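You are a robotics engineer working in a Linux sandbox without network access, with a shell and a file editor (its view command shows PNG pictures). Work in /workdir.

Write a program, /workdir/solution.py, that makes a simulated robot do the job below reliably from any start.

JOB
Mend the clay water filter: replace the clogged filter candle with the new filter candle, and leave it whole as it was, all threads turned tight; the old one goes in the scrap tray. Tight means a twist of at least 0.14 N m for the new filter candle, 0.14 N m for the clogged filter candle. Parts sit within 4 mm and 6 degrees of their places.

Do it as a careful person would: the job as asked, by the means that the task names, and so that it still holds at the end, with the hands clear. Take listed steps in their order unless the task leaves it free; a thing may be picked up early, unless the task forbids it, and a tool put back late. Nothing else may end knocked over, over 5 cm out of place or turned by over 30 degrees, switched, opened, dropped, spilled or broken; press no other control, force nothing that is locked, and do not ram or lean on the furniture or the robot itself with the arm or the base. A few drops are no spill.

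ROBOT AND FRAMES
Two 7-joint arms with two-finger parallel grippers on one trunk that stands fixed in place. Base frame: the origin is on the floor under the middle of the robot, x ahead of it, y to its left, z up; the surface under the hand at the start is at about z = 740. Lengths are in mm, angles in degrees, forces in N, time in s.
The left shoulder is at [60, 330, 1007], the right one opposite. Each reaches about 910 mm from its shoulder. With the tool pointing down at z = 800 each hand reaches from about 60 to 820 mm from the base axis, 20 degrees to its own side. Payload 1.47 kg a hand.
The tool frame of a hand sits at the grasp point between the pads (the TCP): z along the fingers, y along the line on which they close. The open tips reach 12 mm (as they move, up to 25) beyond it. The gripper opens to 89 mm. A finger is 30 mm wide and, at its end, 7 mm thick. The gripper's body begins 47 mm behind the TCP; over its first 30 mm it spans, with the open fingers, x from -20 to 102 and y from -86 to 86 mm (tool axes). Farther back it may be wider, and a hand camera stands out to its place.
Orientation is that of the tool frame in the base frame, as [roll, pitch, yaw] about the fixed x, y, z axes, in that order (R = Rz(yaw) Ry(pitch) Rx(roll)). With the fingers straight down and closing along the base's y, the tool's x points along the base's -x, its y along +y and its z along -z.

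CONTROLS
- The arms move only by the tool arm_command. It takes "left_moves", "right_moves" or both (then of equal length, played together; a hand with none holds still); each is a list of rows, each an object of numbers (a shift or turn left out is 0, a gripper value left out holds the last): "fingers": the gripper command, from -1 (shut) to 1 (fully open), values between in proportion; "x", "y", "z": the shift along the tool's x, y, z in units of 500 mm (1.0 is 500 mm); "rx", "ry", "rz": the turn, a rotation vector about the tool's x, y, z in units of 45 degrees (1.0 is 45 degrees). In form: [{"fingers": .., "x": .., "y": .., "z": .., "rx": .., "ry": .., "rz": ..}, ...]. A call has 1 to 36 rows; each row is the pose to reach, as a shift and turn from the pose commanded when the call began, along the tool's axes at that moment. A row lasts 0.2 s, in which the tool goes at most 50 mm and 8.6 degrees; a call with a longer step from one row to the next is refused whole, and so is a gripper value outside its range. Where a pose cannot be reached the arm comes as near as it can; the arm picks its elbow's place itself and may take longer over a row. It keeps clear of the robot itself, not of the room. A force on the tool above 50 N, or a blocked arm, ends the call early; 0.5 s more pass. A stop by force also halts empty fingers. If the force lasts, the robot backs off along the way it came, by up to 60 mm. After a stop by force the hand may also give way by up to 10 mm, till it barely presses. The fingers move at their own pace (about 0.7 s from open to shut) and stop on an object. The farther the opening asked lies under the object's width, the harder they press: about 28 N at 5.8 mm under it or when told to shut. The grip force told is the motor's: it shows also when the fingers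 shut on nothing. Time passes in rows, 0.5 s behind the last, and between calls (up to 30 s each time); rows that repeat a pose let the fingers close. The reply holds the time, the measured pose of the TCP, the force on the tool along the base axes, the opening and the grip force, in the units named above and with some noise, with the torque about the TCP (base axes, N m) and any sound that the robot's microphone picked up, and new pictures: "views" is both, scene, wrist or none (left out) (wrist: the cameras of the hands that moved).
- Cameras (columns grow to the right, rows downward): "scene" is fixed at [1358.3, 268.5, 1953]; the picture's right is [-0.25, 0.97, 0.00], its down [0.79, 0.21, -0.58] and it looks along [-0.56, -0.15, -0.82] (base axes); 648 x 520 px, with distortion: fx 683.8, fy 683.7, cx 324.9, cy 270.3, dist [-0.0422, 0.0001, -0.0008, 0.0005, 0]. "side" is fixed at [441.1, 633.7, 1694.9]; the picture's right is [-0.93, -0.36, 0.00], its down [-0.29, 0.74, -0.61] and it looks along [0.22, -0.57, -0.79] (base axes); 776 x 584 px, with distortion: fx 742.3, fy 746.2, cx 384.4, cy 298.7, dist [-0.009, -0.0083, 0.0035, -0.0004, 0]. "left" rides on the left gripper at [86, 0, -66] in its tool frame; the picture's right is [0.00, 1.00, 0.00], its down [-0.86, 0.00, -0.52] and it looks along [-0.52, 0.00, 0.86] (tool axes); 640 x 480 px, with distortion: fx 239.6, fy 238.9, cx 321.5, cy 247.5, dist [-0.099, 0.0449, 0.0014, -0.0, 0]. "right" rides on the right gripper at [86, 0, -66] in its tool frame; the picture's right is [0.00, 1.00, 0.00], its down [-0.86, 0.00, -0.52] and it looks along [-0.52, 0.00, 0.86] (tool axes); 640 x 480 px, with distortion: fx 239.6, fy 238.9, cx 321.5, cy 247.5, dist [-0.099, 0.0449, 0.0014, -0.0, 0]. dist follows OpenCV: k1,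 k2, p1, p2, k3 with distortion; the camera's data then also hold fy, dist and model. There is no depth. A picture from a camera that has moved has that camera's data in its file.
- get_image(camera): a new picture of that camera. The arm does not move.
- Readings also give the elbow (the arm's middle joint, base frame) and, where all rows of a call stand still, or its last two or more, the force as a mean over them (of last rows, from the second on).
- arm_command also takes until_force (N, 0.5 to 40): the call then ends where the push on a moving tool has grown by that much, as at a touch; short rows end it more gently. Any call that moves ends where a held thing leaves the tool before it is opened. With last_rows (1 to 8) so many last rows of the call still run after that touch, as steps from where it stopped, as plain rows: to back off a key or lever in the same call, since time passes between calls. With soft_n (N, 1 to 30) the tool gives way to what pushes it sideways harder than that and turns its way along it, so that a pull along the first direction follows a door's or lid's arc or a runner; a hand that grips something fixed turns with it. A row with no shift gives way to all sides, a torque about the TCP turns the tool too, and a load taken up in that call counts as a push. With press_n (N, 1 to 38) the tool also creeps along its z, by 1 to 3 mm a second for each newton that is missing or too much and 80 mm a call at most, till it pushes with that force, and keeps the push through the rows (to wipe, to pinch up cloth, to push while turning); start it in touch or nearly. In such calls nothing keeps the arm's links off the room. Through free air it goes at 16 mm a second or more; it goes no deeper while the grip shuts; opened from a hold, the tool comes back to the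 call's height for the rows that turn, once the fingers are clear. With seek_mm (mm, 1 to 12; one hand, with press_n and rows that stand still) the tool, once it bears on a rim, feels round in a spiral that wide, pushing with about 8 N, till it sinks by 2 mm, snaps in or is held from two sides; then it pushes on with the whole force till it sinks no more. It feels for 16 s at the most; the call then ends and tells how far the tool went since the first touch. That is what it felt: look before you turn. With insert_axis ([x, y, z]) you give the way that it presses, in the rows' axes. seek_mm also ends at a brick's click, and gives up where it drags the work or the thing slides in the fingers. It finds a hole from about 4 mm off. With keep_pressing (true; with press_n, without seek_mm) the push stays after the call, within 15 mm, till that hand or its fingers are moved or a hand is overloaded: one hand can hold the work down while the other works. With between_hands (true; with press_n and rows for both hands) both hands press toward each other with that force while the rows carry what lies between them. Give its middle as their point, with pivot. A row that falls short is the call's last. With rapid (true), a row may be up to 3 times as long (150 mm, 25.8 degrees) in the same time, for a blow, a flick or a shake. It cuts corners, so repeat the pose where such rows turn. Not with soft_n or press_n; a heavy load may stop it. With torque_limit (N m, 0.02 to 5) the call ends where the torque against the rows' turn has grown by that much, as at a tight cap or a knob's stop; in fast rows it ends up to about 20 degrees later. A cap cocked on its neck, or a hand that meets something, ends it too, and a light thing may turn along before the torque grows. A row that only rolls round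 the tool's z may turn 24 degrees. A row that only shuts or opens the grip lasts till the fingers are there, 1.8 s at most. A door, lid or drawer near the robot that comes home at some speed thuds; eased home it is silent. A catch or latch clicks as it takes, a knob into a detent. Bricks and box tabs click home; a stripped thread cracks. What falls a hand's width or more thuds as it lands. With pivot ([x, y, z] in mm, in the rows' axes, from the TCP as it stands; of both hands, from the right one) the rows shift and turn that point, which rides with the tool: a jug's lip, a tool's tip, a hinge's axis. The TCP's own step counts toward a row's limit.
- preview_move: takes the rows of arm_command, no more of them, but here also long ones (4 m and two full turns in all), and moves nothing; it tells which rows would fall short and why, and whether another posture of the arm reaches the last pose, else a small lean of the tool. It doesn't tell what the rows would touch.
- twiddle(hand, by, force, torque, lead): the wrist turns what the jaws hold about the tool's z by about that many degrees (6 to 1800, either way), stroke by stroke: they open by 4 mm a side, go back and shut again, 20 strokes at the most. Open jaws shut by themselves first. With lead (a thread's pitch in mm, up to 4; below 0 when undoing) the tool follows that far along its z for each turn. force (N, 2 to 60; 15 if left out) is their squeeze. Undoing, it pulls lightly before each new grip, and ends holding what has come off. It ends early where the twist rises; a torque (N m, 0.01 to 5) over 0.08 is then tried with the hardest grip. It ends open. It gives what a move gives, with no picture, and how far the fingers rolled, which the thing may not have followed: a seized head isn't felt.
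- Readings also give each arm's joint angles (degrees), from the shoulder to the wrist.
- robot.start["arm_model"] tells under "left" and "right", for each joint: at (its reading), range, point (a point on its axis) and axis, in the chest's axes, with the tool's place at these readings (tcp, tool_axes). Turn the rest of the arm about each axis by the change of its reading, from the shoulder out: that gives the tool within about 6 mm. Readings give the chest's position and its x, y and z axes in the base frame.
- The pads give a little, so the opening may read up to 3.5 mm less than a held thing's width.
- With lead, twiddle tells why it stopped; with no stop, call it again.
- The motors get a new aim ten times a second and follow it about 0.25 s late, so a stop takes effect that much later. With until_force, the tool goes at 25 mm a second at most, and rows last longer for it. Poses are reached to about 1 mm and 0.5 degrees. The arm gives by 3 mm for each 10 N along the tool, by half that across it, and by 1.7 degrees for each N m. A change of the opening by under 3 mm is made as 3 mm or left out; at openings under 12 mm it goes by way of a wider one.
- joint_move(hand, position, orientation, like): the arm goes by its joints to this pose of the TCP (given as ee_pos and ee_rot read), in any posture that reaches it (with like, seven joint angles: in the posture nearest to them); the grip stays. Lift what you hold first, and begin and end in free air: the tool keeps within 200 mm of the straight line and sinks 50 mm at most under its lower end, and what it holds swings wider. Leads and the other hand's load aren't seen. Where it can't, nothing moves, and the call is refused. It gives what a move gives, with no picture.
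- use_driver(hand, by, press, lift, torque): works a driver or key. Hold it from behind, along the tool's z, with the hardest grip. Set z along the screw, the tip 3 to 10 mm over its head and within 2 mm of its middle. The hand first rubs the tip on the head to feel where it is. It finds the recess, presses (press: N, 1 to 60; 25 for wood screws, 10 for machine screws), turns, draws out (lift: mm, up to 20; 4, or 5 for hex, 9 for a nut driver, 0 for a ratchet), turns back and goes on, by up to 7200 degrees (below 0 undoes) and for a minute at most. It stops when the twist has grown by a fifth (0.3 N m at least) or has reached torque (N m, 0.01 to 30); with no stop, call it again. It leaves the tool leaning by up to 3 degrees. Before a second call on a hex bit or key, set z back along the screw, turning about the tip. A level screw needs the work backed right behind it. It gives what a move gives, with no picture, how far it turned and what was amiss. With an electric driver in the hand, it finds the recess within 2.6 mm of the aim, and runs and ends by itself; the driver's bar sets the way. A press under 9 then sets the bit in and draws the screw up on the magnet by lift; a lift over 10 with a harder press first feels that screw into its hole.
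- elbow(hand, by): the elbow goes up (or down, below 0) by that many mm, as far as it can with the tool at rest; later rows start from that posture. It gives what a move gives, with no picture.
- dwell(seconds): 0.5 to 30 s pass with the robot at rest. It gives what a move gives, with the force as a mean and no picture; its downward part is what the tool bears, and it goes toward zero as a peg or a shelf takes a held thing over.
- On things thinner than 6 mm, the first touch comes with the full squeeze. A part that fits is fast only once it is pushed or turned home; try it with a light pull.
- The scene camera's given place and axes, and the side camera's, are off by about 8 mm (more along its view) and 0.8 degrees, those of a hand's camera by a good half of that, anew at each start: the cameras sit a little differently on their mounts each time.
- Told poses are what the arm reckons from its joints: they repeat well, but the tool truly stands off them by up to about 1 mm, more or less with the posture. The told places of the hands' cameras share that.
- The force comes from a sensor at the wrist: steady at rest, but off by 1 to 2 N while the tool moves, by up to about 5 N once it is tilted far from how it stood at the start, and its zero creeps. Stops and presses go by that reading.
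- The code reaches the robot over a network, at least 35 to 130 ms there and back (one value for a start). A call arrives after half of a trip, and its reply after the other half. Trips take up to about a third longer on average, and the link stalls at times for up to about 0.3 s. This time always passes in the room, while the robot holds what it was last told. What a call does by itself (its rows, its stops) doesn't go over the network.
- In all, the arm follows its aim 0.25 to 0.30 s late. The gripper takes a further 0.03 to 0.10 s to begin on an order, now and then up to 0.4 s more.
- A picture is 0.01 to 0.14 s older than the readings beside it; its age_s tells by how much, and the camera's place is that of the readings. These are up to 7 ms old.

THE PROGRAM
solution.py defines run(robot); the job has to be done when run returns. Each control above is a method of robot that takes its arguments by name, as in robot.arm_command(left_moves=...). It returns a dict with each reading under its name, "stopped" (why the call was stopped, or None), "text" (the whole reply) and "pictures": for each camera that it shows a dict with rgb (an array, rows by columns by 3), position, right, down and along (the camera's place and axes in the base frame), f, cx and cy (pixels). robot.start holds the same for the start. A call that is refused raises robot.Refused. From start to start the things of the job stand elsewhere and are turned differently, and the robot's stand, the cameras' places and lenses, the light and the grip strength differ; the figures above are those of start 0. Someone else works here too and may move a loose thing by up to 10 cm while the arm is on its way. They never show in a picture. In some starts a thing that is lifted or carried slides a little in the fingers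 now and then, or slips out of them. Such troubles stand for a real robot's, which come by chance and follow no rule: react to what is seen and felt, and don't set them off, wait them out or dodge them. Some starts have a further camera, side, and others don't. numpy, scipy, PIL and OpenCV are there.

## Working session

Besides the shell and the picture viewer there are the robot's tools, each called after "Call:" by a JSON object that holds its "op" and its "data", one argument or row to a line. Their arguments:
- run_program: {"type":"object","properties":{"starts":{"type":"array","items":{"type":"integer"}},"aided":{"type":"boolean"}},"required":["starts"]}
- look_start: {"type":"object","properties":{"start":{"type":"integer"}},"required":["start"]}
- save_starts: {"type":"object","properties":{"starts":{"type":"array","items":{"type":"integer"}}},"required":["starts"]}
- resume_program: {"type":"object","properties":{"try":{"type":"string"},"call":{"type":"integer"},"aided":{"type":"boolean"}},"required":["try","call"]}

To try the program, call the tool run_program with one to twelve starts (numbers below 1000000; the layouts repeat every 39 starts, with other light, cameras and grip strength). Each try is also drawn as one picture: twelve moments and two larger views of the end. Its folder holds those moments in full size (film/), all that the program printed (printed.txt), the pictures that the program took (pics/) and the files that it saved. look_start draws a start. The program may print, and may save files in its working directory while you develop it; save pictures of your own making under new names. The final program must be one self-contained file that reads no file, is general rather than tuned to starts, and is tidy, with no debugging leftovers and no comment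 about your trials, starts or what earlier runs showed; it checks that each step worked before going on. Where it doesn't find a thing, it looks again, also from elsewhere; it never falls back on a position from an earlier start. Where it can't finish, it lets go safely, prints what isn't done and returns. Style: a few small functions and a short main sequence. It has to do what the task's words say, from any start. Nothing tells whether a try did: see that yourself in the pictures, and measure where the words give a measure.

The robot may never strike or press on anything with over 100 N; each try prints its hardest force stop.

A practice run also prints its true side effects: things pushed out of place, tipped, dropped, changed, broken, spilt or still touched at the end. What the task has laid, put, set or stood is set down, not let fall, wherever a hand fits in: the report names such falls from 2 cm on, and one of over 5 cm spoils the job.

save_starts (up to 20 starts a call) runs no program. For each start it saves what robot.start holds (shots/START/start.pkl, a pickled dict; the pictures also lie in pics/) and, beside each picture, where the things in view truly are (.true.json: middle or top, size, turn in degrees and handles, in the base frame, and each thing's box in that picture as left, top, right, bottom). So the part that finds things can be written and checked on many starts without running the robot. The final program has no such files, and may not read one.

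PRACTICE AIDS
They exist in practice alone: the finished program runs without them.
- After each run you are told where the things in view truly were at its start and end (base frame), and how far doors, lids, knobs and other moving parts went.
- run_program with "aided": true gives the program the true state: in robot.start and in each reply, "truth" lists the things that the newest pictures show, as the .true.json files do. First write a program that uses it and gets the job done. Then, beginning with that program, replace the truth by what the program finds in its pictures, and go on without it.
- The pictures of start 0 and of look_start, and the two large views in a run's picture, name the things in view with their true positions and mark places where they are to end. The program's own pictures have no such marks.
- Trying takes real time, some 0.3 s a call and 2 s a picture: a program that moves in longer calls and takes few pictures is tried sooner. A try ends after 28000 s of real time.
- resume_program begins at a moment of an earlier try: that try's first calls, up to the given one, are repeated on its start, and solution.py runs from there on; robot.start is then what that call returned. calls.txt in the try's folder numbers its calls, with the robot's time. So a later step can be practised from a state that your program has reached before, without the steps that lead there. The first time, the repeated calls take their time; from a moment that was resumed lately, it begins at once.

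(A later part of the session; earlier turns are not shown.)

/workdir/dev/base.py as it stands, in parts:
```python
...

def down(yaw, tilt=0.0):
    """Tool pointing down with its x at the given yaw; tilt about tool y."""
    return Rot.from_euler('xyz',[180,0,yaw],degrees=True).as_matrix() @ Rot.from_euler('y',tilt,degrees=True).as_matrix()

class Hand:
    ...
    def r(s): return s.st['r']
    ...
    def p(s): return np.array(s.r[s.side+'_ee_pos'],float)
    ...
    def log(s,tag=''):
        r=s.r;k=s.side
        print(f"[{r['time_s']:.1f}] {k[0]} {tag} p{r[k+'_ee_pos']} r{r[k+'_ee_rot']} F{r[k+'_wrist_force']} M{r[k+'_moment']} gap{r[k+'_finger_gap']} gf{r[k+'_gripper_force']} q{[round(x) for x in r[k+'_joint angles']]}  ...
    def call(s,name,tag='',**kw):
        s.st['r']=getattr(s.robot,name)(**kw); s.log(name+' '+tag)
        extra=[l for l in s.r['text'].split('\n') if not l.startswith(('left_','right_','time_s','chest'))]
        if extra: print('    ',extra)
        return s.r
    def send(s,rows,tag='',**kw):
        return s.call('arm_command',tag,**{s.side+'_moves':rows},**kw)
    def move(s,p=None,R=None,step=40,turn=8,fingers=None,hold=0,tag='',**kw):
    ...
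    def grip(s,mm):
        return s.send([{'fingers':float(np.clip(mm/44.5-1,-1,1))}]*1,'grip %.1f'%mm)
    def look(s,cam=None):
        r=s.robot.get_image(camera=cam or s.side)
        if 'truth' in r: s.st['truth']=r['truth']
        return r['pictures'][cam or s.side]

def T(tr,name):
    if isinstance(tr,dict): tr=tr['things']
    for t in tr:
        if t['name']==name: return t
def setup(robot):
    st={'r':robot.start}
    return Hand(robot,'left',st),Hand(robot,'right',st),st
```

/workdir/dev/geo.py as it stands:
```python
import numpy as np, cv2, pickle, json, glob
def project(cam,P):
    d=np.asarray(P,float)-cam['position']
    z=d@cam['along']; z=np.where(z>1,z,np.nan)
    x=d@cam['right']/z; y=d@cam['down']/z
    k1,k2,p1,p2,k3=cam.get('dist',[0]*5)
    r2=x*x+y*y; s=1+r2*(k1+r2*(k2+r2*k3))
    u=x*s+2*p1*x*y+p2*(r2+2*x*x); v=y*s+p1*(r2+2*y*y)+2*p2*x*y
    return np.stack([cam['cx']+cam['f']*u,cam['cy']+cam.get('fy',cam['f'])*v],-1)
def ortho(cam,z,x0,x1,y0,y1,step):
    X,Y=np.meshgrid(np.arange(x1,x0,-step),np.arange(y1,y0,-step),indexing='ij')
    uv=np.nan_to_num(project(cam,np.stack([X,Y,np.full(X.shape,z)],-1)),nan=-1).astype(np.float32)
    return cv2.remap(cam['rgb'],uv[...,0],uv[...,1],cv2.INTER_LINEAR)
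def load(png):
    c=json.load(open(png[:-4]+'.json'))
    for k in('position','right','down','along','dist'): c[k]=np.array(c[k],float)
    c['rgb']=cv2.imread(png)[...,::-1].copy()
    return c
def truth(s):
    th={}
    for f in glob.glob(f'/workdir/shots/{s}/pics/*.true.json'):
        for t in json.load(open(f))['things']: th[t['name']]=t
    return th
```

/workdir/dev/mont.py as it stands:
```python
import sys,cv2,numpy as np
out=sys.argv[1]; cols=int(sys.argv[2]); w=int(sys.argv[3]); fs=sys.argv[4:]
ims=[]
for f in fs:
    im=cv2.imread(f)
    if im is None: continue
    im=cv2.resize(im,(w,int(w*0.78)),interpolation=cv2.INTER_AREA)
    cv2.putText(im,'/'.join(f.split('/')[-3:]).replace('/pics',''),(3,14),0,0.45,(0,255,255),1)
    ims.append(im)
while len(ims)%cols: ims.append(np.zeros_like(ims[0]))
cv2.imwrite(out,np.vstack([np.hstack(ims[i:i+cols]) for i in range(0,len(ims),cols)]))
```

View /workdir/dev/z.png

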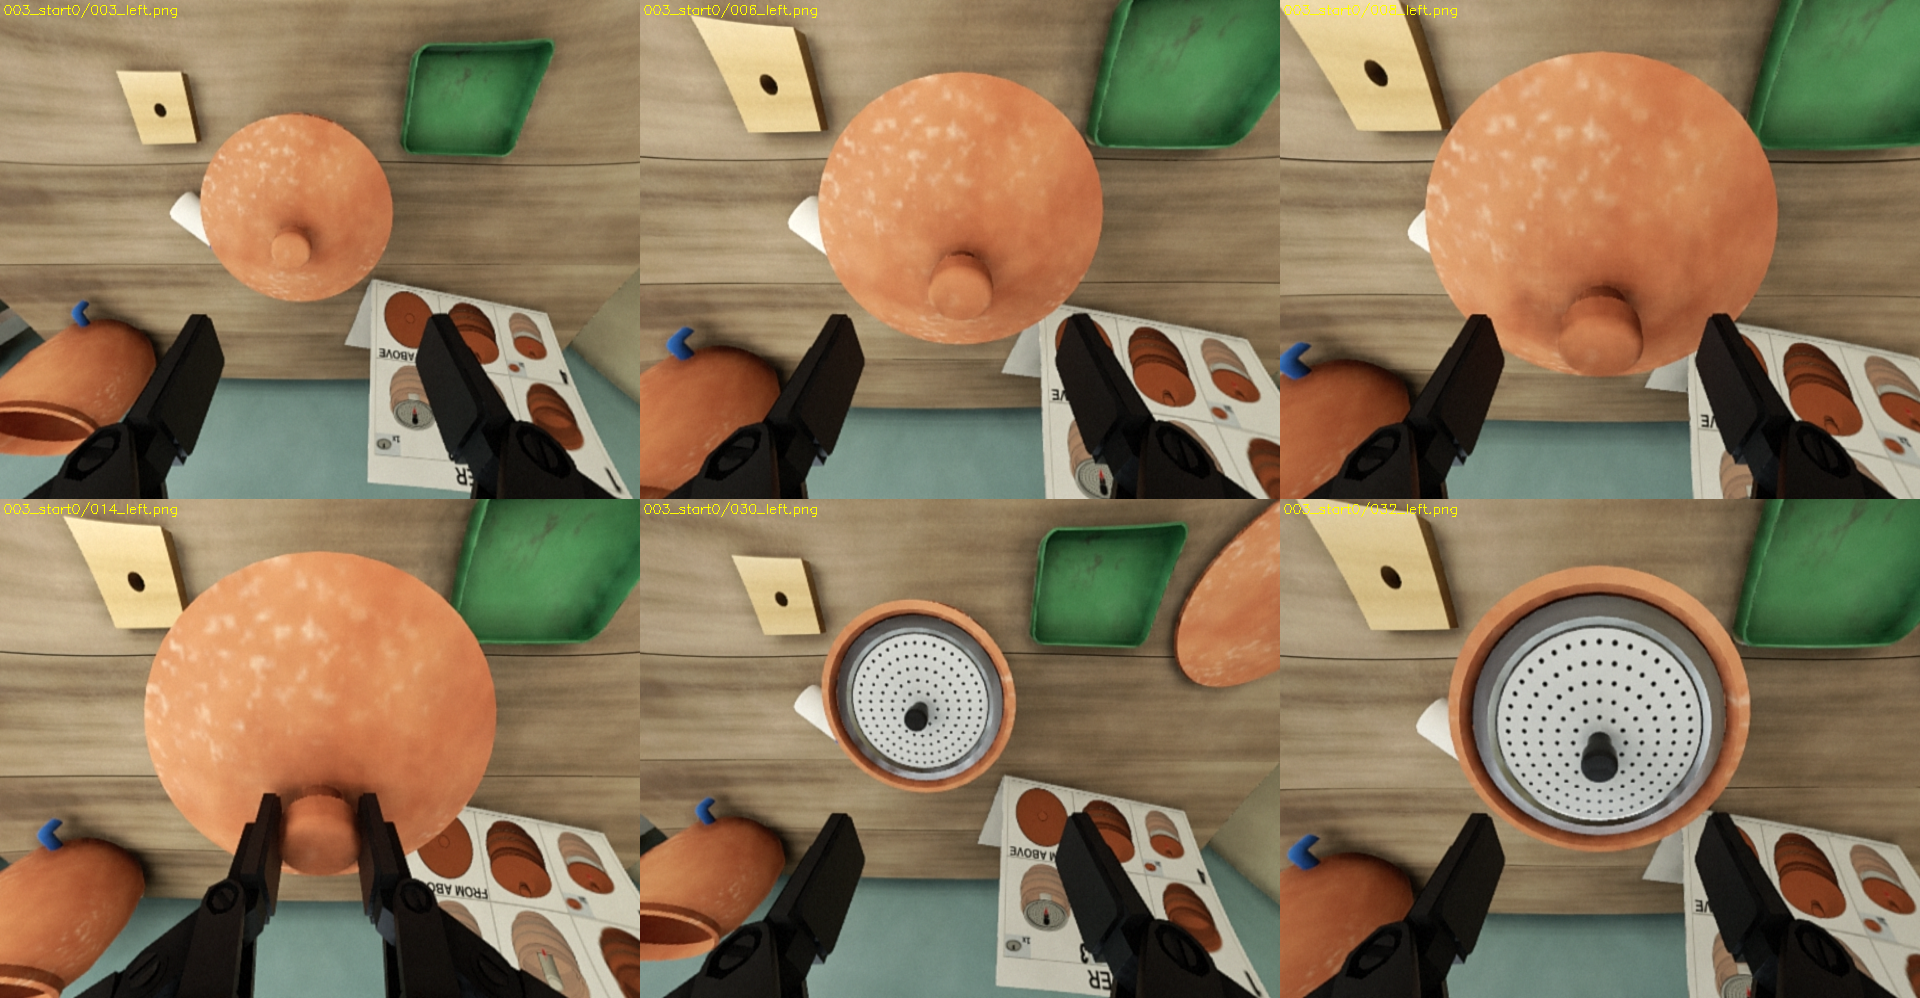

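```bash
cd /workdir; python3 - <<'E'
s=open('dev/base.py').read()
s=s.replace("if not l.startswith(('left_','right_','time_s','chest'))]","if not l.startswith(('left_','right_','time_s','chest')) and 'joints allow' not in l]")
s+='''
def show(st):
    for t in st['truth']:
        if t['name'] not in('scrap','scrap tray'): print('   T',t['name'],t.get('centre'),t['size'],t['yaw'],t.get('tilt'),t.get('foot_top_z'),{k:v for k,v in t.items() if k not in('name','centre','size','yaw','tilt','foot_top_z')})
'''
open('dev/base.py','w').write(s)
E
cat > dev/e1.py <<'E'
def run(robot):
    L,Rr,st=setup(robot)
    j=np.array([630,-50.])
    L.grip(50)
    L.move([j[0],j[1],897],down(180),hold=2); L.look()
    L.grip(0); L.look()
    L.call('dwell',seconds=1)
    L.move([j[0],j[1],945],step=15,hold=3); L.look(); show(st)
    L.move([j[0]+58,j[1]+235,945],step=30,hold=3); Rr.look()
    L.move([j[0]+58,j[1]+235,790],step=30,hold=3)
    L.move([j[0]+58,j[1]+235,765],until_force=3)
    L.call('dwell',seconds=1)
    L.grip(89)
    L.move(L.p+[0,0,200]); L.look(); show(st)
    L.move([j[0]-30,j[1]+30,1000],down(180)); L.look()
    L.move([j[0],j[1],940],down(180)); L.look();L.look('scene'); L.look('side'); show(st)
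    L.move([j[0],j[1],890],down(180)); L.look()
E
cat dev/base.py dev/e1.py > solution.py
```

```text
(no output)
```

Call:
{"op": "resume_program", "data": {
  "try": "runs/003_start0",
  "call": 29,
  "aided": true
}}

```text
start 0: the program ran to its end; ended at 58 s after 24 calls; force stops 0; side effects: none; picture: runs/004_start0/film.png
truly, at the start (base frame, mm): clay lid middle [630.0, -50.0, 903.0], turned -90.0 degrees; new filter candle middle [676.0, -210.0, 766.0], turned -133.0 degrees; scrap top [515.0, 170.0, 744.0], turned -90.0 degrees; scrap tray middle [515.0, 170.0, 754.0], turned -90.0 degrees; candle block middle [520.0, -240.0, 749.0], turned -90.0 degrees; upper filter jar middle [630.0, -50.0, 808.0], turned -90.0 degrees
truly, at the end (base frame, mm): filter sieve middle [690.0, 184.0, 757.0], turned -94.0 degrees; clay lid middle [527.0, 399.0, 775.0], turned -92.0 degrees; new filter candle middle [676.0, -210.0, 766.0], turned -133.0 degrees; clogged filter candle middle [630.0, -50.0, 809.0], turned -90.0 degrees; scrap top [515.0, 170.0, 744.0], turned -90.0 degrees; upper filter jar middle [630.0, -50.0, 808.0], turned -90.0 degrees; candle block middle [520.0, -240.0, 749.0], turned -90.0 degrees; scrap tray middle [515.0, 170.0, 754.0], turned -90.0 degrees; leaflet middle [940.0, 259.0, 873.0], turned -103.0 degrees
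ped in row 1 (left hand): the force on the tool changed by as much as was asked; the commanded pose now lies on the row's line, as far along as the tool got"]
[49.7] l dwell  p[689.2, 184.3, 784.4] r[-179.9, 0.1, -180.0] F[-0.3, 0.4, 0.3] M[-0.08, -0.02, -0.01] gap23.6 gf27.4 q[-19, 58, 49, 78, -46, 64, -144] el[326, 380, 1131] stop=None
[50.9] l arm_command grip 89.0 p[688.5, 184.2, 784.7] r[-179.9, 0.1, -180.0] F[-0.2, 0.1, 0.5] M[0.0, -0.03, 0.0] gap88.3 gf0.1 q[-19, 58, 49, 78, -46, 64, -144] el[326, 380, 1131] stop=None
[52.9] l arm_command  p[688.9, 184.5, 984.4] r[-179.9, 0.1, -179.9] F[-0.2, -0.2, 0.0] M[0.03, -0.02, 0.0] gap88.3 gf0.2 q[-15, 47, 53, 60, -36, 88, -151] el[299, 350, 1183] stop=None
   T filter sieve [690.0, 184.0, 757.0] [180.0, 180.0, 35.0] -94.0 0 [740.0, 775.0] {}
   T clay lid [527.0, 399.0, 775.0] [206.0, 206.0, 70.0] -92.0 0 [740.0, 810.0] {}
   T new filter candle [676.0, -210.0, 766.0] [54.0, 54.0, 98.0] -133.0 91 [738.0, 794.0] {}
   T clogged filter candle [630.0, -50.0, 809.0] [54.0, 54.0, 98.0] -90.0 0 [760.0, 858.0] {}
   T leaflet [940.0, 259.0, 873.0] [420.0, 193.0, 265.0] -103.0 0 [740.0, 1005.0] {}
   T upper filter jar [630.0, -50.0, 808.0] [208.0, 208.0, 136.0] -90.0 0 [740.0, 876.0] {}
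   T candle block [520.0, -240.0, 749.0] [80.0, 80.0, 18.0] -90.0 0 [740.0, 758.0] {}
[54.9] l arm_command  p[599.6, -20.2, 1000.4] r[-180.0, -0.1, 179.9] F[-0.2, -0.7, 0.5] M[0.1, -0.03, 0.0] gap88.3 gf0.1 q[6, 47, 54, 58, -36, 90, -131] el[290, 265, 1184] stop=None
[56.8] l arm_command  p[629.7, -49.7, 940.5] r[-180.0, -0.1, 179.9] F[0.3, 0.2, 0.2] M[-0.04, 0.05, 0.0] gap88.3 gf0.1 q[15, 58, 49, 45, -40, 89, -133] el[308, 223, 1133] stop=None
   T filter sieve [690.0, 184.0, 757.0] [180.0, 180.0, 35.0] -94.0 0 [740.0, 775.0] {}
   T clay lid [527.0, 399.0, 775.0] [206.0, 206.0, 70.0] -92.0 0 [740.0, 810.0] {}
   T new filter candle [676.0, -210.0, 766.0] [54.0, 54.0, 98.0] -133.0 91 [738.0, 794.0] {}
   T clogged filter candle [630.0, -50.0, 809.0] [54.0, 54.0, 98.0] -90.0 0 [760.0, 858.0] {}
   T upper filter jar [630.0, -50.0, 808.0] [208.0, 208.0, 136.0] -90.0 0 [740.0, 876.0] {}
   T candle block [520.0, -240.0, 749.0] [80.0, 80.0, 18.0] -90.0 0 [740.0, 758.0] {}
   T leaflet [940.0, 259.0, 873.0] [420.0, 193.0, 265.0] -103.0 0 [740.0, 1005.0] {}
[58.3] l arm_command  p[630.4, -49.6, 889.5] r[-180.0, -0.1, 179.9] F[0.2, 0.1, 0.2] M[-0.02, 0.03, 0.01] gap88.3 gf0.0 q[12, 59, 48, 53, -40, 82, -131] el[315, 237, 1129] stop=None
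```

```bash
cd /workdir; P=runs/004_start0/pics; head -12 runs/004_start0/printed.txt | cut -c1-200; ls $P/*.png | tr '\n' ' '; python3 dev/mont.py dev/z.png 3 640 $(ls $P/*left.png | tail -6); tail -2 runs/004_start0/calls.txt
```

```text
[34.9] l arm_command grip 50.0 p[630.4, -49.0, 960.5] r[179.8, 0.0, -179.9] F[-0.1, 0.2, 0.2] M[-0.02, -0.01, 0.01] gap49.6 gf0.0 q[18, 59, 50, 38, -42, 94, -134] el[305, 211, 1128] stop=None
[36.3] l arm_command  p[629.2, -50.5, 896.2] r[180.0, 0.1, -179.9] F[-0.1, 0.0, 0.3] M[0.01, -0.01, 0.0] gap49.6 gf0.0 q[11, 59, 50, 53, -42, 82, -130] el[315, 238, 1129] stop=None
[37.6] l arm_command grip 0.0 p[629.2, -50.6, 896.3] r[180.0, 0.1, -179.9] F[-0.4, -0.1, 0.4] M[0.13, -0.01, 0.02] gap23.6 gf27.7 q[11, 59, 50, 53, -42, 83, -130] el[315, 238, 1129] stop=None
[39.3] l dwell  p[629.2, -50.5, 896.3] r[180.0, 0.1, -179.9] F[-0.3, 0.2, 0.6] M[0.1, 0.03, 0.01] gap23.6 gf28.0 q[11, 59, 50, 53, -42, 83, -130] el[315, 238, 1129] stop=None
[41.3] l arm_command  p[629.7, -49.9, 945.4] r[-179.9, 0.1, -179.9] F[-0.2, 0.2, -0.9] M[-0.02, -0.02, -0.01] gap23.9 gf27.9 q[15, 58, 50, 44, -40, 90, -133] el[307, 222, 1133] stop=None
   T filter sieve [630.0, -51.0, 917.0] [180.0, 180.0, 35.0] -90.0 1 [898.0, 937.0] {}
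   T clay lid [527.0, 399.0, 775.0] [206.0, 206.0, 70.0] -92.0 0 [740.0, 810.0] {}
   T new filter candle [676.0, -210.0, 766.0] [54.0, 54.0, 98.0] -133.0 91 [738.0, 794.0] {}
   T upper filter jar [630.0, -50.0, 808.0] [208.0, 208.0, 136.0] -90.0 0 [740.0, 876.0] {}
   T candle block [520.0, -240.0, 749.0] [80.0, 80.0, 18.0] -90.0 0 [740.0, 758.0] {}
[44.4] l arm_command  p[688.8, 185.0, 944.9] r[180.0, 0.0, -179.9] F[-0.1, 0.0, -0.9] M[-0.01, -0.01, 0.0] gap23.9 gf27.8 q[-18, 48, 54, 67, -38, 82, -149] el[301, 362, 1178] stop=None
[46.9] l arm_command  p[688.5, 184.3, 790.0] r[180.0, 0.0, -180.0] F[0.2, 0.1, -0.6] M[-0.02, 0.03, 0.0] gap23.9 gf27.9 q[-19, 58, 50, 78, -46, 65, -144] el[325, 380, 1133] stop=None
runs/004_start0/pics/035_side.png runs/004_start0/pics/039_left.png runs/004_start0/pics/041_left.png runs/004_start0/pics/045_left.png runs/004_start0/pics/047_right.png runs/004_start0/pics/055_left.png runs/004_start0/pics/057_left.png runs/004_start0/pics/059_left.png runs/004_start0/pics/060_scene.png runs/004_start0/pics/061_side.png runs/004_start0/pics/063_left.png 52 58.3 s arm_command
53 58.4 s get_image
```

View /workdir/dev/z.png

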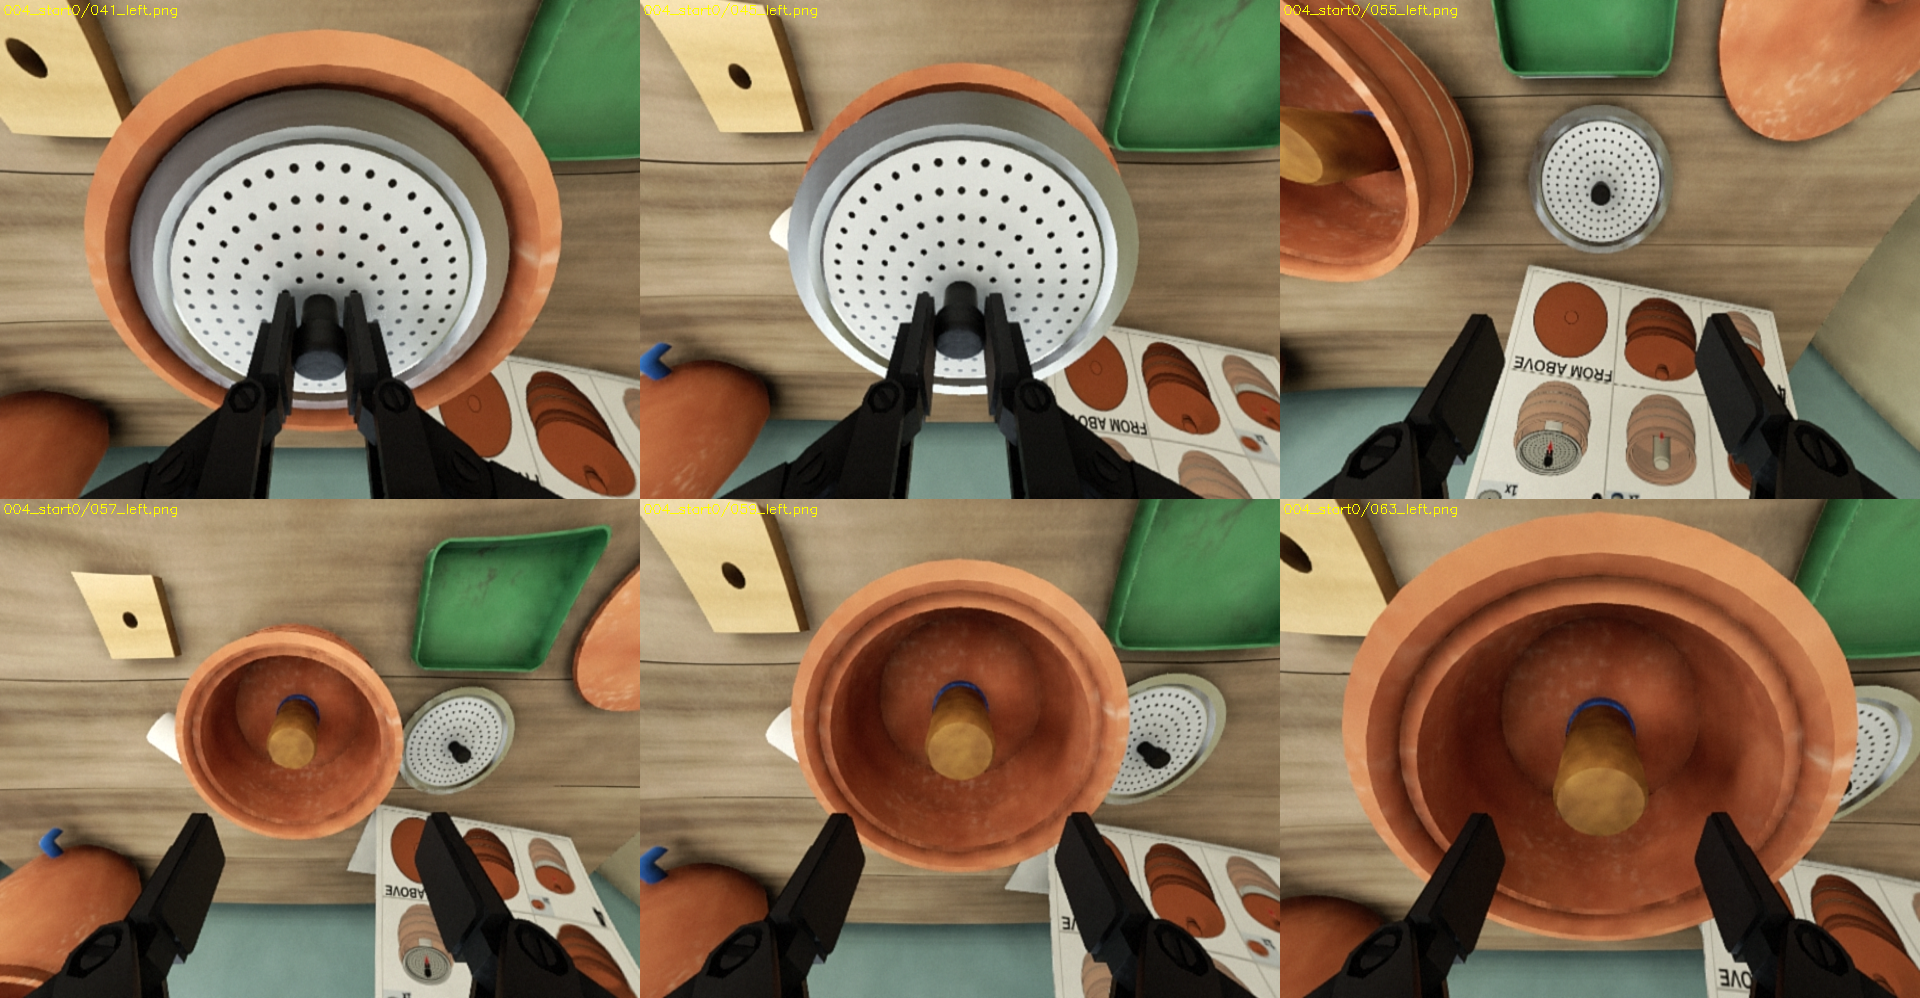

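```bash
cd /workdir; cat > dev/e1.py <<'E'
def run(robot):
    L,Rr,st=setup(robot)
    j=np.array([630,-50.])
    def c():
        L.look(); t=T(st['truth'],'clogged filter candle'); u=T(st['truth'],'upper filter jar'); print('   T',t and (t['centre'],t['yaw'],t['tilt']),u and (u['centre'],u['yaw']))
    L.grip(70)
    L.move([j[0],j[1],845],down(180),hold=2)
    L.grip(0); c()
    L.call('dwell',seconds=1)
    for a in (3,3,4,10,20,50,90,90):
        L.send([{'rz':-a/45*(i+1)/6} for i in range(6)]+[{'rz':-a/45}]*3,'turn %d'%a); c()
    L.grip(62); c()
    L.send([{'rz':20/45*(i+1)} for i in range(13)])
    L.grip(0)
    L.call('twiddle',hand='left',by=-1440,force=30,lead=-2.5); c()
E
cat dev/base.py dev/e1.py > solution.py
```

```text
(no output)
```

Call:
{"op": "resume_program", "data": {
  "try": "runs/004_start0",
  "call": 53,
  "aided": true
}}

```text
start 0: the program ran to its end; ended at 158 s after 27 calls; force stops 0; side effects: fl candle worn is still touched; picture: runs/005_start0/film.png
truly, at the start (base frame, mm): clay lid middle [630.0, -50.0, 903.0], turned -90.0 degrees; new filter candle middle [676.0, -210.0, 766.0], turned -133.0 degrees; scrap top [515.0, 170.0, 744.0], turned -90.0 degrees; scrap tray middle [515.0, 170.0, 754.0], turned -90.0 degrees; candle block middle [520.0, -240.0, 749.0], turned -90.0 degrees; upper filter jar middle [630.0, -50.0, 808.0], turned -90.0 degrees
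truly, at the end (base frame, mm): filter sieve middle [689.0, 184.0, 757.0], turned -90.0 degrees; clay lid middle [527.0, 399.0, 775.0], turned -92.0 degrees; new filter candle middle [676.0, -210.0, 766.0], turned -133.0 degrees; clogged filter candle middle [629.0, -50.0, 824.0], turned 121.0 degrees; scrap top [515.0, 170.0, 744.0], turned -90.0 degrees; upper filter jar middle [630.0, -50.0, 808.0], turned -90.0 degrees; candle block middle [520.0, -240.0, 749.0], turned -90.0 degrees; scrap tray middle [515.0, 170.0, 754.0], turned -90.0 degrees; leaflet middle [940.0, 259.0, 873.0], turned -103.0 degrees
-0.7, 2.6, 2.9] M[0.23, 0.06, -0.21] gap50.0 gf28.2 q[10, 61, 48, 58, -42, 76, -120] el[322, 244, 1118] stop=None
   T ([630.0, -50.0, 809.0], -80.0, 0) ([630.0, -50.0, 808.0], -90.0)
[74.6] l arm_command turn 10 p[630.6, -49.0, 846.0] r[179.9, 0.1, -160.0] F[-0.9, 3.0, 2.7] M[0.2, 0.11, -0.11] gap50.0 gf27.7 q[11, 60, 47, 58, -41, 76, -110] el[321, 242, 1120] stop=None
   T ([630.0, -50.0, 809.0], -70.0, 0) ([630.0, -50.0, 808.0], -90.0)
[77.2] l arm_command turn 20 p[630.6, -49.0, 846.2] r[179.9, 0.1, -140.0] F[-2.4, 3.9, 3.2] M[-0.07, -0.01, -0.03] gap50.0 gf28.0 q[12, 59, 44, 58, -38, 75, -91] el[318, 239, 1124] stop=None
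   T ([630.0, -50.0, 810.0], -50.0, 0) ([630.0, -50.0, 808.0], -90.0)
[79.6] l arm_command turn 50 p[630.6, -49.1, 846.4] r[180.0, 0.0, -89.8] F[-1.2, 2.9, 3.4] M[0.12, 0.06, -0.03] gap50.0 gf27.8 q[14, 57, 38, 59, -33, 73, -42] el[313, 233, 1130] stop=None
   T ([630.0, -50.0, 810.0], 0.0, 0) ([630.0, -50.0, 808.0], -90.0)
[82.1] l arm_command turn 90 p[630.1, -49.2, 847.4] r[180.0, -0.1, 0.0] F[-3.3, 4.7, 4.4] M[-0.04, 0.02, -0.03] gap50.0 gf27.5 q[22, 53, 22, 60, -19, 70, 42] el[298, 214, 1143] stop=None
   T ([630.0, -50.0, 811.0], 90.0, 0) ([630.0, -50.0, 808.0], -90.0)
[84.7] l arm_command turn 90 p[630.2, -49.7, 848.4] r[179.9, -0.1, 90.1] F[-3.6, 4.6, 5.4] M[0.0, 0.1, -0.02] gap50.0 gf27.8 q[29, 52, 8, 60, -7, 69, 127] el[285, 195, 1147] stop=None
   T ([630.0, -50.0, 811.0], -180.0, 0) ([630.0, -50.0, 808.0], -90.0)
[86.2] l arm_command grip 62.0 p[630.1, -49.7, 848.3] r[179.9, -0.1, 90.1] F[0.0, 0.2, -0.1] M[-0.04, 0.02, 0.0] gap61.9 gf0.1 q[29, 52, 8, 60, -7, 69, 127] el[285, 196, 1148] stop=None
   T ([630.0, -50.0, 811.0], -180.0, 0) ([630.0, -50.0, 808.0], -90.0)
[89.6] l arm_command  p[630.6, -50.3, 845.4] r[-179.7, 0.3, -169.9] F[-0.6, 0.3, 0.4] M[-0.05, -0.08, 0.0] gap61.9 gf0.1 q[10, 60, 46, 59, -40, 75, -120] el[321, 243, 1122] stop=None
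[91.1] l arm_command grip 0.0 p[630.2, -49.0, 845.4] r[-179.9, 0.2, -169.9] F[-2.2, 3.2, 0.9] M[-0.09, -0.01, -0.01] gap49.6 gf27.4 q[10, 60, 46, 59, -40, 75, -120] el[321, 243, 1122] stop=None
[157.9] l twiddle  p[629.2, -49.3, 857.8] r[-179.9, -0.2, 130.5] F[-0.3, 0.3, -1.7] M[-0.05, -0.04, 0.0] gap49.2 gf27.8 q[42, 52, -16, 59, 13, 71, 158] el[263, 164, 1148] stop=it has come off its thread and is still held
     ['fingers rolled: -1020.0', 'strokes: 6', 'stopped: it has come off its thread and is still held']
   T ([629.0, -50.0, 824.0], 121.0, 0) ([630.0, -50.0, 808.0], -90.0)
```

```bash
cd /workdir; cat $(ls -d runs/* | tail -1)/printed.txt | cut -c1-400 | sed 's/el\[[^]]*\]//; s/arm_command//; s/stop=None//'
```

```text
[60.3] l  grip 70.0 p[629.6, -49.5, 880.2] r[179.9, 0.0, 179.9] F[-0.2, 0.2, 0.0] M[-0.03, -0.02, 0.0] gap69.9 gf0.0 q[11, 59, 49, 55, -41, 80, -130]  
[61.5] l   p[630.6, -49.5, 845.5] r[179.9, 0.0, 179.9] F[-0.3, 0.2, 0.2] M[-0.04, -0.04, 0.01] gap69.9 gf0.0 q[10, 62, 50, 58, -44, 77, -129]  
[63.0] l  grip 0.0 p[630.7, -49.0, 845.8] r[179.8, 0.0, 179.9] F[-1.0, 2.4, 2.8] M[0.29, 0.06, -0.01] gap50.0 gf27.6 q[10, 62, 50, 58, -44, 77, -129]  
   T ([630.0, -50.0, 809.0], -90.0, 0) ([630.0, -50.0, 808.0], -90.0)
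[64.7] l dwell  p[630.7, -49.0, 845.8] r[179.8, 0.0, 179.9] F[-1.0, 2.5, 2.9] M[0.27, 0.06, -0.02] gap50.0 gf27.3 q[10, 62, 50, 58, -44, 77, -129]  
[67.1] l  turn 3 p[630.6, -49.0, 845.8] r[179.8, 0.1, -177.4] F[-0.6, 2.4, 3.0] M[0.25, 0.1, -0.25] gap50.0 gf27.3 q[10, 62, 49, 58, -43, 77, -126]  
   T ([630.0, -50.0, 809.0], -87.0, 0) ([630.0, -50.0, 808.0], -90.0)
[69.6] l  turn 3 p[630.6, -49.0, 845.9] r[179.8, 0.1, -174.5] F[-0.8, 2.2, 2.7] M[0.27, 0.07, -0.24] gap50.0 gf27.6 q[10, 61, 49, 58, -43, 76, -124]  
   T ([630.0, -50.0, 809.0], -84.0, 0) ([630.0, -50.0, 808.0], -90.0)
[72.1] l  turn 4 p[630.6, -49.0, 845.9] r[179.9, 0.1, -170.4] F[-0.7, 2.6, 2.9] M[0.23, 0.06, -0.21] gap50.0 gf28.2 q[10, 61, 48, 58, -42, 76, -120]  
   T ([630.0, -50.0, 809.0], -80.0, 0) ([630.0, -50.0, 808.0], -90.0)
[74.6] l  turn 10 p[630.6, -49.0, 846.0] r[179.9, 0.1, -160.0] F[-0.9, 3.0, 2.7] M[0.2, 0.11, -0.11] gap50.0 gf27.7 q[11, 60, 47, 58, -41, 76, -110]  
   T ([630.0, -50.0, 809.0], -70.0, 0) ([630.0, -50.0, 808.0], -90.0)
[77.2] l  turn 20 p[630.6, -49.0, 846.2] r[179.9, 0.1, -140.0] F[-2.4, 3.9, 3.2] M[-0.07, -0.01, -0.03] gap50.0 gf28.0 q[12, 59, 44, 58, -38, 75, -91]  
   T ([630.0, -50.0, 810.0], -50.0, 0) ([630.0, -50.0, 808.0], -90.0)
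[79.6] l  turn 50 p[630.6, -49.1, 846.4] r[180.0, 0.0, -89.8] F[-1.2, 2.9, 3.4] M[0.12, 0.06, -0.03] gap50.0 gf27.8 q[14, 57, 38, 59, -33, 73, -42]  
   T ([630.0, -50.0, 810.0], 0.0, 0) ([630.0, -50.0, 808.0], -90.0)
[82.1] l  turn 90 p[630.1, -49.2, 847.4] r[180.0, -0.1, 0.0] F[-3.3, 4.7, 4.4] M[-0.04, 0.02, -0.03] gap50.0 gf27.5 q[22, 53, 22, 60, -19, 70, 42]  
   T ([630.0, -50.0, 811.0], 90.0, 0) ([630.0, -50.0, 808.0], -90.0)
[84.7] l  turn 90 p[630.2, -49.7, 848.4] r[179.9, -0.1, 90.1] F[-3.6, 4.6, 5.4] M[0.0, 0.1, -0.02] gap50.0 gf27.8 q[29, 52, 8, 60, -7, 69, 127]  
   T ([630.0, -50.0, 811.0], -180.0, 0) ([630.0, -50.0, 808.0], -90.0)
[86.2] l  grip 62.0 p[630.1, -49.7, 848.3] r[179.9, -0.1, 90.1] F[0.0, 0.2, -0.1] M[-0.04, 0.02, 0.0] gap61.9 gf0.1 q[29, 52, 8, 60, -7, 69, 127]  
   T ([630.0, -50.0, 811.0], -180.0, 0) ([630.0, -50.0, 808.0], -90.0)
[89.6] l   p[630.6, -50.3, 845.4] r[-179.7, 0.3, -169.9] F[-0.6, 0.3, 0.4] M[-0.05, -0.08, 0.0] gap61.9 gf0.1 q[10, 60, 46, 59, -40, 75, -120]  
[91.1] l  grip 0.0 p[630.2, -49.0, 845.4] r[-179.9, 0.2, -169.9] F[-2.2, 3.2, 0.9] M[-0.09, -0.01, -0.01] gap49.6 gf27.4 q[10, 60, 46, 59, -40, 75, -120]  
[157.9] l twiddle  p[629.2, -49.3, 857.8] r[-179.9, -0.2, 130.5] F[-0.3, 0.3, -1.7] M[-0.05, -0.04, 0.0] gap49.2 gf27.8 q[42, 52, -16, 59, 13, 71, 158]  stop=it has come off its thread and is still held
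     ['fingers rolled: -1020.0', 'strokes: 6', 'stopped: it has come off its thread and is still held']
   T ([629.0, -50.0, 824.0], 121.0, 0) ([630.0, -50.0, 808.0], -90.0)
```

```bash
cd /workdir; ls runs dev; tail -3 runs/005_start0/calls.txt; cat dev/base.py | wc -l
```

```text
dev:
base.py
e1.py
geo.py
list.py
m1.png
m2.png
mont.py
t1.py
z.png

runs:
003_start0
004_start0
005_start0
78 91.1 s arm_command
79 157.9 s twiddle
80 158.0 s get_image
59
```

```bash
cd /workdir; python3 - <<'E'
s=open('dev/base.py').read()
s=s.replace("""print(f"[{r['time_s']:.1f}] {k[0]} {tag} p{r[k+'_ee_pos']} r{r[k+'_ee_rot']} F{r[k+'_wrist_force']} M{r[k+'_moment']} gap{r[k+'_finger_gap']} gf{r[k+'_gripper_force']} q{[round(x) for x in r[k+'_joint angles']]} el{[round(x) for x in r[k+'_elbow']]} stop={r['stopped']}")""",
"""LOG.append(f"[{r['time_s']:.0f}] {k[0]} {tag.replace('arm_command','')} p{r[k+'_ee_pos']} r{r[k+'_ee_rot']} F{r[k+'_wrist_force']} M{r[k+'_moment']} g{r[k+'_finger_gap']} {(r['stopped'] or '')[:90]}".replace(', ',' ')); open('log.txt','w').write('\\n'.join(LOG)+'\\n')""")
s=s.replace("if extra: print('    ',extra)","if extra and not (len(extra)==1 and extra[0]==s.r['stopped']): LOG.append('    '+str(extra))")
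s=s.replace("def down(","LOG=[]\ndef print(*a):\n    LOG.append(' '.join(map(str,a))); open('log.txt','w').write('\\n'.join(LOG)+'\\n')\ndef down(",1)
open('dev/base.py','w').write(s)
E
cat > dev/e1.py <<'E'
def run(robot):
    L,Rr,st=setup(robot)
    j=np.array([630,-49.6])
    def c():
        L.look(); t=T(st['truth'],'clogged filter candle'); u=T(st['truth'],'upper filter jar'); print('   T',t and (t['centre'],t['yaw'],t['tilt']),u and (u['centre'],u['yaw']))
    L.move([j[0],j[1],880],hold=2); c()
    L.move([j[0],j[1]+35,900],hold=2); c()
    for d in [(5,0),(3,0),(2,0),(1,0),(0,0),(0,2),(0,3)]:
        L.move([j[0]+d[0],j[1]+d[1],866],down(130),hold=2); L.move([j[0]+d[0],j[1]+d[1],866],down(130),hold=2)
        L.move([j[0]+d[0],j[1]+d[1],840],until_force=4,step=2,tag=str(d)); c()
        L.move(L.p+[0,0,12])
    L.move([j[0]+3,j[1]+2,866],down(130),hold=2)
    L.move(L.p-[0,0,20],until_force=3,step=2)
    L.send([{}]*3,press_n=8,seek_mm=5,tag='seek'); print(L.r['text']); c()
    L.call('twiddle',hand='left',by=1800,force=30,lead=3,torque=0.25); c()
    print(robot.preview_move(left_moves=[{'z':-0.2},{'z':-0.8},{'z':-0.1,'rx':2}]))
E
cat dev/base.py dev/e1.py > solution.py
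```

```text
(no output)
```

Call:
{"op": "resume_program", "data": {
  "try": "runs/005_start0",
  "call": 80,
  "aided": true
}}

```text
start 0: the program ran to its end; ended at 298 s after 46 calls; force stops 0; side effects: none; picture: runs/006_start0/film.png
truly, at the start (base frame, mm): clay lid middle [630.0, -50.0, 903.0], turned -90.0 degrees; new filter candle middle [676.0, -210.0, 766.0], turned -133.0 degrees; scrap top [515.0, 170.0, 744.0], turned -90.0 degrees; scrap tray middle [515.0, 170.0, 754.0], turned -90.0 degrees; candle block middle [520.0, -240.0, 749.0], turned -90.0 degrees; upper filter jar middle [630.0, -50.0, 808.0], turned -90.0 degrees
truly, at the end (base frame, mm): filter sieve middle [689.0, 184.0, 757.0], turned -90.0 degrees; clay lid middle [527.0, 399.0, 775.0], turned -92.0 degrees; new filter candle middle [676.0, -210.0, 766.0], turned -133.0 degrees; clogged filter candle middle [627.0, -43.0, 809.0], turned 116.0 degrees; scrap top [515.0, 170.0, 744.0], turned -90.0 degrees; upper filter jar middle [627.0, -43.0, 808.0], turned -97.0 degrees; candle block middle [520.0, -240.0, 749.0], turned -90.0 degrees; scrap tray middle [515.0, 170.0, 754.0], turned -90.0 degrees; leaflet middle [940.0, 259.0, 873.0], turned -103.0 degrees
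```

```bash
cd /workdir; D=$(ls -d runs/* | tail -1); ls $D; cat $(find $D -name log.txt) | grep -v "^left_\|^right_\|^chest\|^time" | grep -v " l   p.*0\] g49.[0-9] $" | cut -c1-700
```

```text
calls.txt
film
film.png
log.txt
pics
printed.txt
solution.py
   T ([631.0, -50.0, 846.0], 121.0, 0) ([630.0, -50.0, 808.0], -90.0)
   T ([630.0, -15.0, 865.0], 121.0, 0) ([630.0, -50.0, 808.0], -90.0)
[166] l  (5 0) p[635.1 -49.9 855.5] r[-179.9 0.0 130.0] F[-0.1 -0.1 0.1] M[-0.01 -0.03 0.01] g49.2 stopped in row 8 (left hand): the force on the tool changed by as much as was asked; the c
   T ([635.0, -50.0, 821.0], 121.0, 1) ([630.0, -50.0, 808.0], -90.0)
[172] l  (3 0) p[632.3 -49.7 853.6] r[-179.8 -0.2 130.0] F[-0.9 0.8 -0.6] M[0.0 0.09 0.0] g49.2 stopped in row 9 (left hand): the force on the tool changed by as much as was asked; the c
   T ([632.0, -50.0, 819.0], 121.0, 0) ([630.0, -50.0, 808.0], -90.0)
[172] l   p[632.8 -48.8 865.1] r[-179.9 -0.1 130.1] F[0.1 0.2 -1.9] M[-0.02 -0.01 0.01] g49.2 
[177] l  (2 0) p[630.4 -49.4 852.3] r[-179.8 -0.2 130.0] F[-2.2 0.3 -2.4] M[0.12 0.06 -0.04] g49.2 stopped in row 9 (left hand): the force on the tool changed by as much as was asked; the c
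   T ([630.0, -50.0, 818.0], 121.0, 0) ([630.0, -50.0, 808.0], -90.0)
[178] l   p[633.0 -49.3 867.8] r[-180.0 0.2 130.0] F[0.1 0.1 -1.0] M[-0.01 0.02 0.02] g49.2 
[181] l   p[631.5 -50.1 866.0] r[179.8 -0.4 130.0] F[-0.1 0.0 -1.7] M[0.01 -0.01 -0.01] g49.2 
[183] l  (1 0) p[630.6 -49.4 852.7] r[179.9 -0.5 130.0] F[-2.2 2.1 -1.6] M[-0.05 0.0 -0.01] g49.2 stopped in row 9 (left hand): the force on the tool changed by as much as was asked; the c
   T ([630.0, -49.0, 818.0], 120.0, 0) ([630.0, -49.0, 808.0], -90.0)
[184] l   p[629.6 -49.2 858.4] r[179.9 -0.6 130.0] F[-1.5 0.5 -5.4] M[-0.02 -0.09 -0.02] g49.2 
[189] l  (0 0) p[629.7 -49.2 853.5] r[-179.9 -0.3 130.0] F[-0.6 0.8 -0.8] M[0.05 0.07 0.0] g49.2 stopped in row 9 (left hand): the force on the tool changed by as much as was asked; the c
   T ([630.0, -49.0, 819.0], 120.0, 0) ([628.0, -48.0, 808.0], -90.0)
[190] l   p[629.8 -49.0 865.4] r[-179.9 -0.2 130.0] F[0.2 0.3 -2.4] M[-0.04 0.04 0.01] g49.2 
[194] l  (0 2) p[628.3 -47.4 852.6] r[179.8 -0.1 130.0] F[-1.9 0.0 -1.6] M[-0.05 0.14 0.02] g49.2 stopped in row 8 (left hand): the force on the tool changed by as much as was asked; the c
   T ([628.0, -47.0, 818.0], 120.0, 0) ([628.0, -47.0, 808.0], -90.0)
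[195] l   p[629.8 -46.7 864.7] r[179.6 0.0 130.1] F[-0.1 0.0 -2.6] M[0.01 0.01 0.02] g49.2 
[200] l  (0 3) p[628.1 -46.7 853.3] r[-180.0 -0.1 130.0] F[-2.3 0.7 0.2] M[0.02 0.03 -0.01] g49.2 stopped in row 8 (left hand): the force on the tool changed by as much as was asked; the c
   T ([628.0, -47.0, 818.0], 121.0, 0) ([628.0, -47.0, 808.0], -90.0)
[201] l   p[631.9 -47.9 872.6] r[179.7 0.9 130.0] F[0.0 -0.6 1.7] M[0.08 0.01 -0.02] g49.2 
[204] l   p[629.0 -46.8 853.2] r[-179.7 -0.8 130.0] F[-2.1 1.7 -1.5] M[-0.27 0.14 0.04] g49.2 stopped in row 5 (left hand): the force on the tool changed by as much as was asked; the c
[221] l  seek p[627.2 -45.4 852.7] r[179.8 -1.3 126.2] F[5.9 -1.6 3.3] M[0.08 -0.07 -0.02] g49.2 
    ['the left tool went since the first touch: [-2.0, 1.3, -0.4]']
left joints allow a turn about the tool's z of: [350.0, -30.0]
the left tool went since the first touch: [-2.0, 1.3, -0.4]
   T ([627.0, -45.0, 818.0], 117.0, 0) ([627.0, -45.0, 808.0], -90.0)
[298] l twiddle  p[626.7 -43.5 845.3] r[-178.9 1.0 -1.4] F[0.0 0.1 -0.3] M[-0.01 0.0 0.0] g73.9 the twist at the wrist rose to the torque asked for
    ['fingers rolled: 1058.0', 'strokes: 8', 'stopped: the twist at the wrist rose to the torque asked for']
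   T ([627.0, -43.0, 809.0], 116.0, 0) ([627.0, -43.0, 808.0], -97.0)
{'stopped': None, 'text': 'left hand would fall short: row 2, 3 (row 2: the arm is stretched; short by 270.0 mm and 0.0 degrees; no clear posture reaches the last pose from here)', 'left hand would fall short': 'row 2, 3 (row 2: the arm is stretched; short by 270.0 mm and 0.0 degrees; no clear posture reaches the last pose from here)', 'truth': [{'name': 'filter sieve', 'centre': [689.0, 184.0, 757.0], 'size': [180.0, 180.0, 35.0], 'yaw': -90.0, 'tilt': 0, 'foot_top_z': [740.0, 775.0]}, {'name': 'clay lid', 'centre': [527.0, 399.0, 775.0], 'size': [206.0, 206.0, 70.0], 'yaw': -92.0, 'tilt': 0, 'foot_top_z': [740.0, 810.0]}, {'name': 'new filter candle', 'centre': [676.0, -210.0, 766.0], 'siz
```

```bash
cd /workdir/dev; cat > t1.py <<'E'
from geo import *
ims=[]
for s in range(39):
    th=truth(s); j=th['clay lid']['centre']
    cam=load(f'/workdir/shots/{s}/pics/000_right.png')
    im=ortho(cam,762,j[0]-260,j[0]+160,j[1]-420,j[1]+30,2)
    c=th['new filter candle']; a=np.radians(c['yaw']); p=np.array(c['centre'][:2]); q=p+60*np.array([np.cos(a),np.sin(a)])
    f=lambda p:(int((j[1]+30-p[1])/2),int((j[0]+160-p[0])/2))
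    cv2.arrowedLine(im,f(p),f(q),(255,0,0),1); cv2.circle(im,f(j),52,(255,255,0),1)
    cv2.putText(im,str(s),(190,15),0,.5,(0,255,255),2)
    ims.append(im)
ims.append(ims[0]*0)
cv2.imwrite('z.png',np.vstack([np.hstack(ims[i:i+8]) for i in range(0,40,8)])[...,::-1])
from scipy.spatial.transform import Rotation as Rot
out=[]
for s,c,h in [(10,'scene','left'),(10,'scene','right'),(8,'scene','right'),(4,'scene','left'),(12,'scene','right'),(14,'scene','left')]:
    d=pickle.load(open(f'/workdir/shots/{s}/start.pkl','rb')); cam=d['pictures'][c]
    R=Rot.from_euler('xyz',d[h+'_ee_rot'],degrees=True).as_matrix(); p=np.array(d[h+'_ee_pos'])
    g=lambda v:project(cam,p+np.array(v,float)@R.T)
    m=g([20,0,-100]); S=3.; M=np.array([[S,0,290-S*m[0]],[0,S,290-S*m[1]]])
    im=cv2.warpAffine(cam['rgb'],M,(580,580),flags=cv2.INTER_CUBIC); im=(255*(im/255.)**0.7).astype(np.uint8)
    t=lambda v:tuple((M@np.r_[g(v),1]).astype(int))
    for z in (12,-47,-77,-150,-247):
        cv2.line(im,t([-50,0,z]),t([100,0,z]),(255,0,0),1); cv2.line(im,t([0,-86,z]),t([0,86,z]),(0,200,0),1)
    cv2.line(im,t([0,0,12]),t([0,0,-247]),(0,0,255),1); cv2.circle(im,t([86,0,-66]),3,(255,255,0),-1)
    out.append(im)
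cv2.imwrite('z2.png',np.vstack([np.hstack(out[:3]),np.hstack(out[3:])])[...,::-1])
E
python3 t1.py
```

```text
(no output)
```

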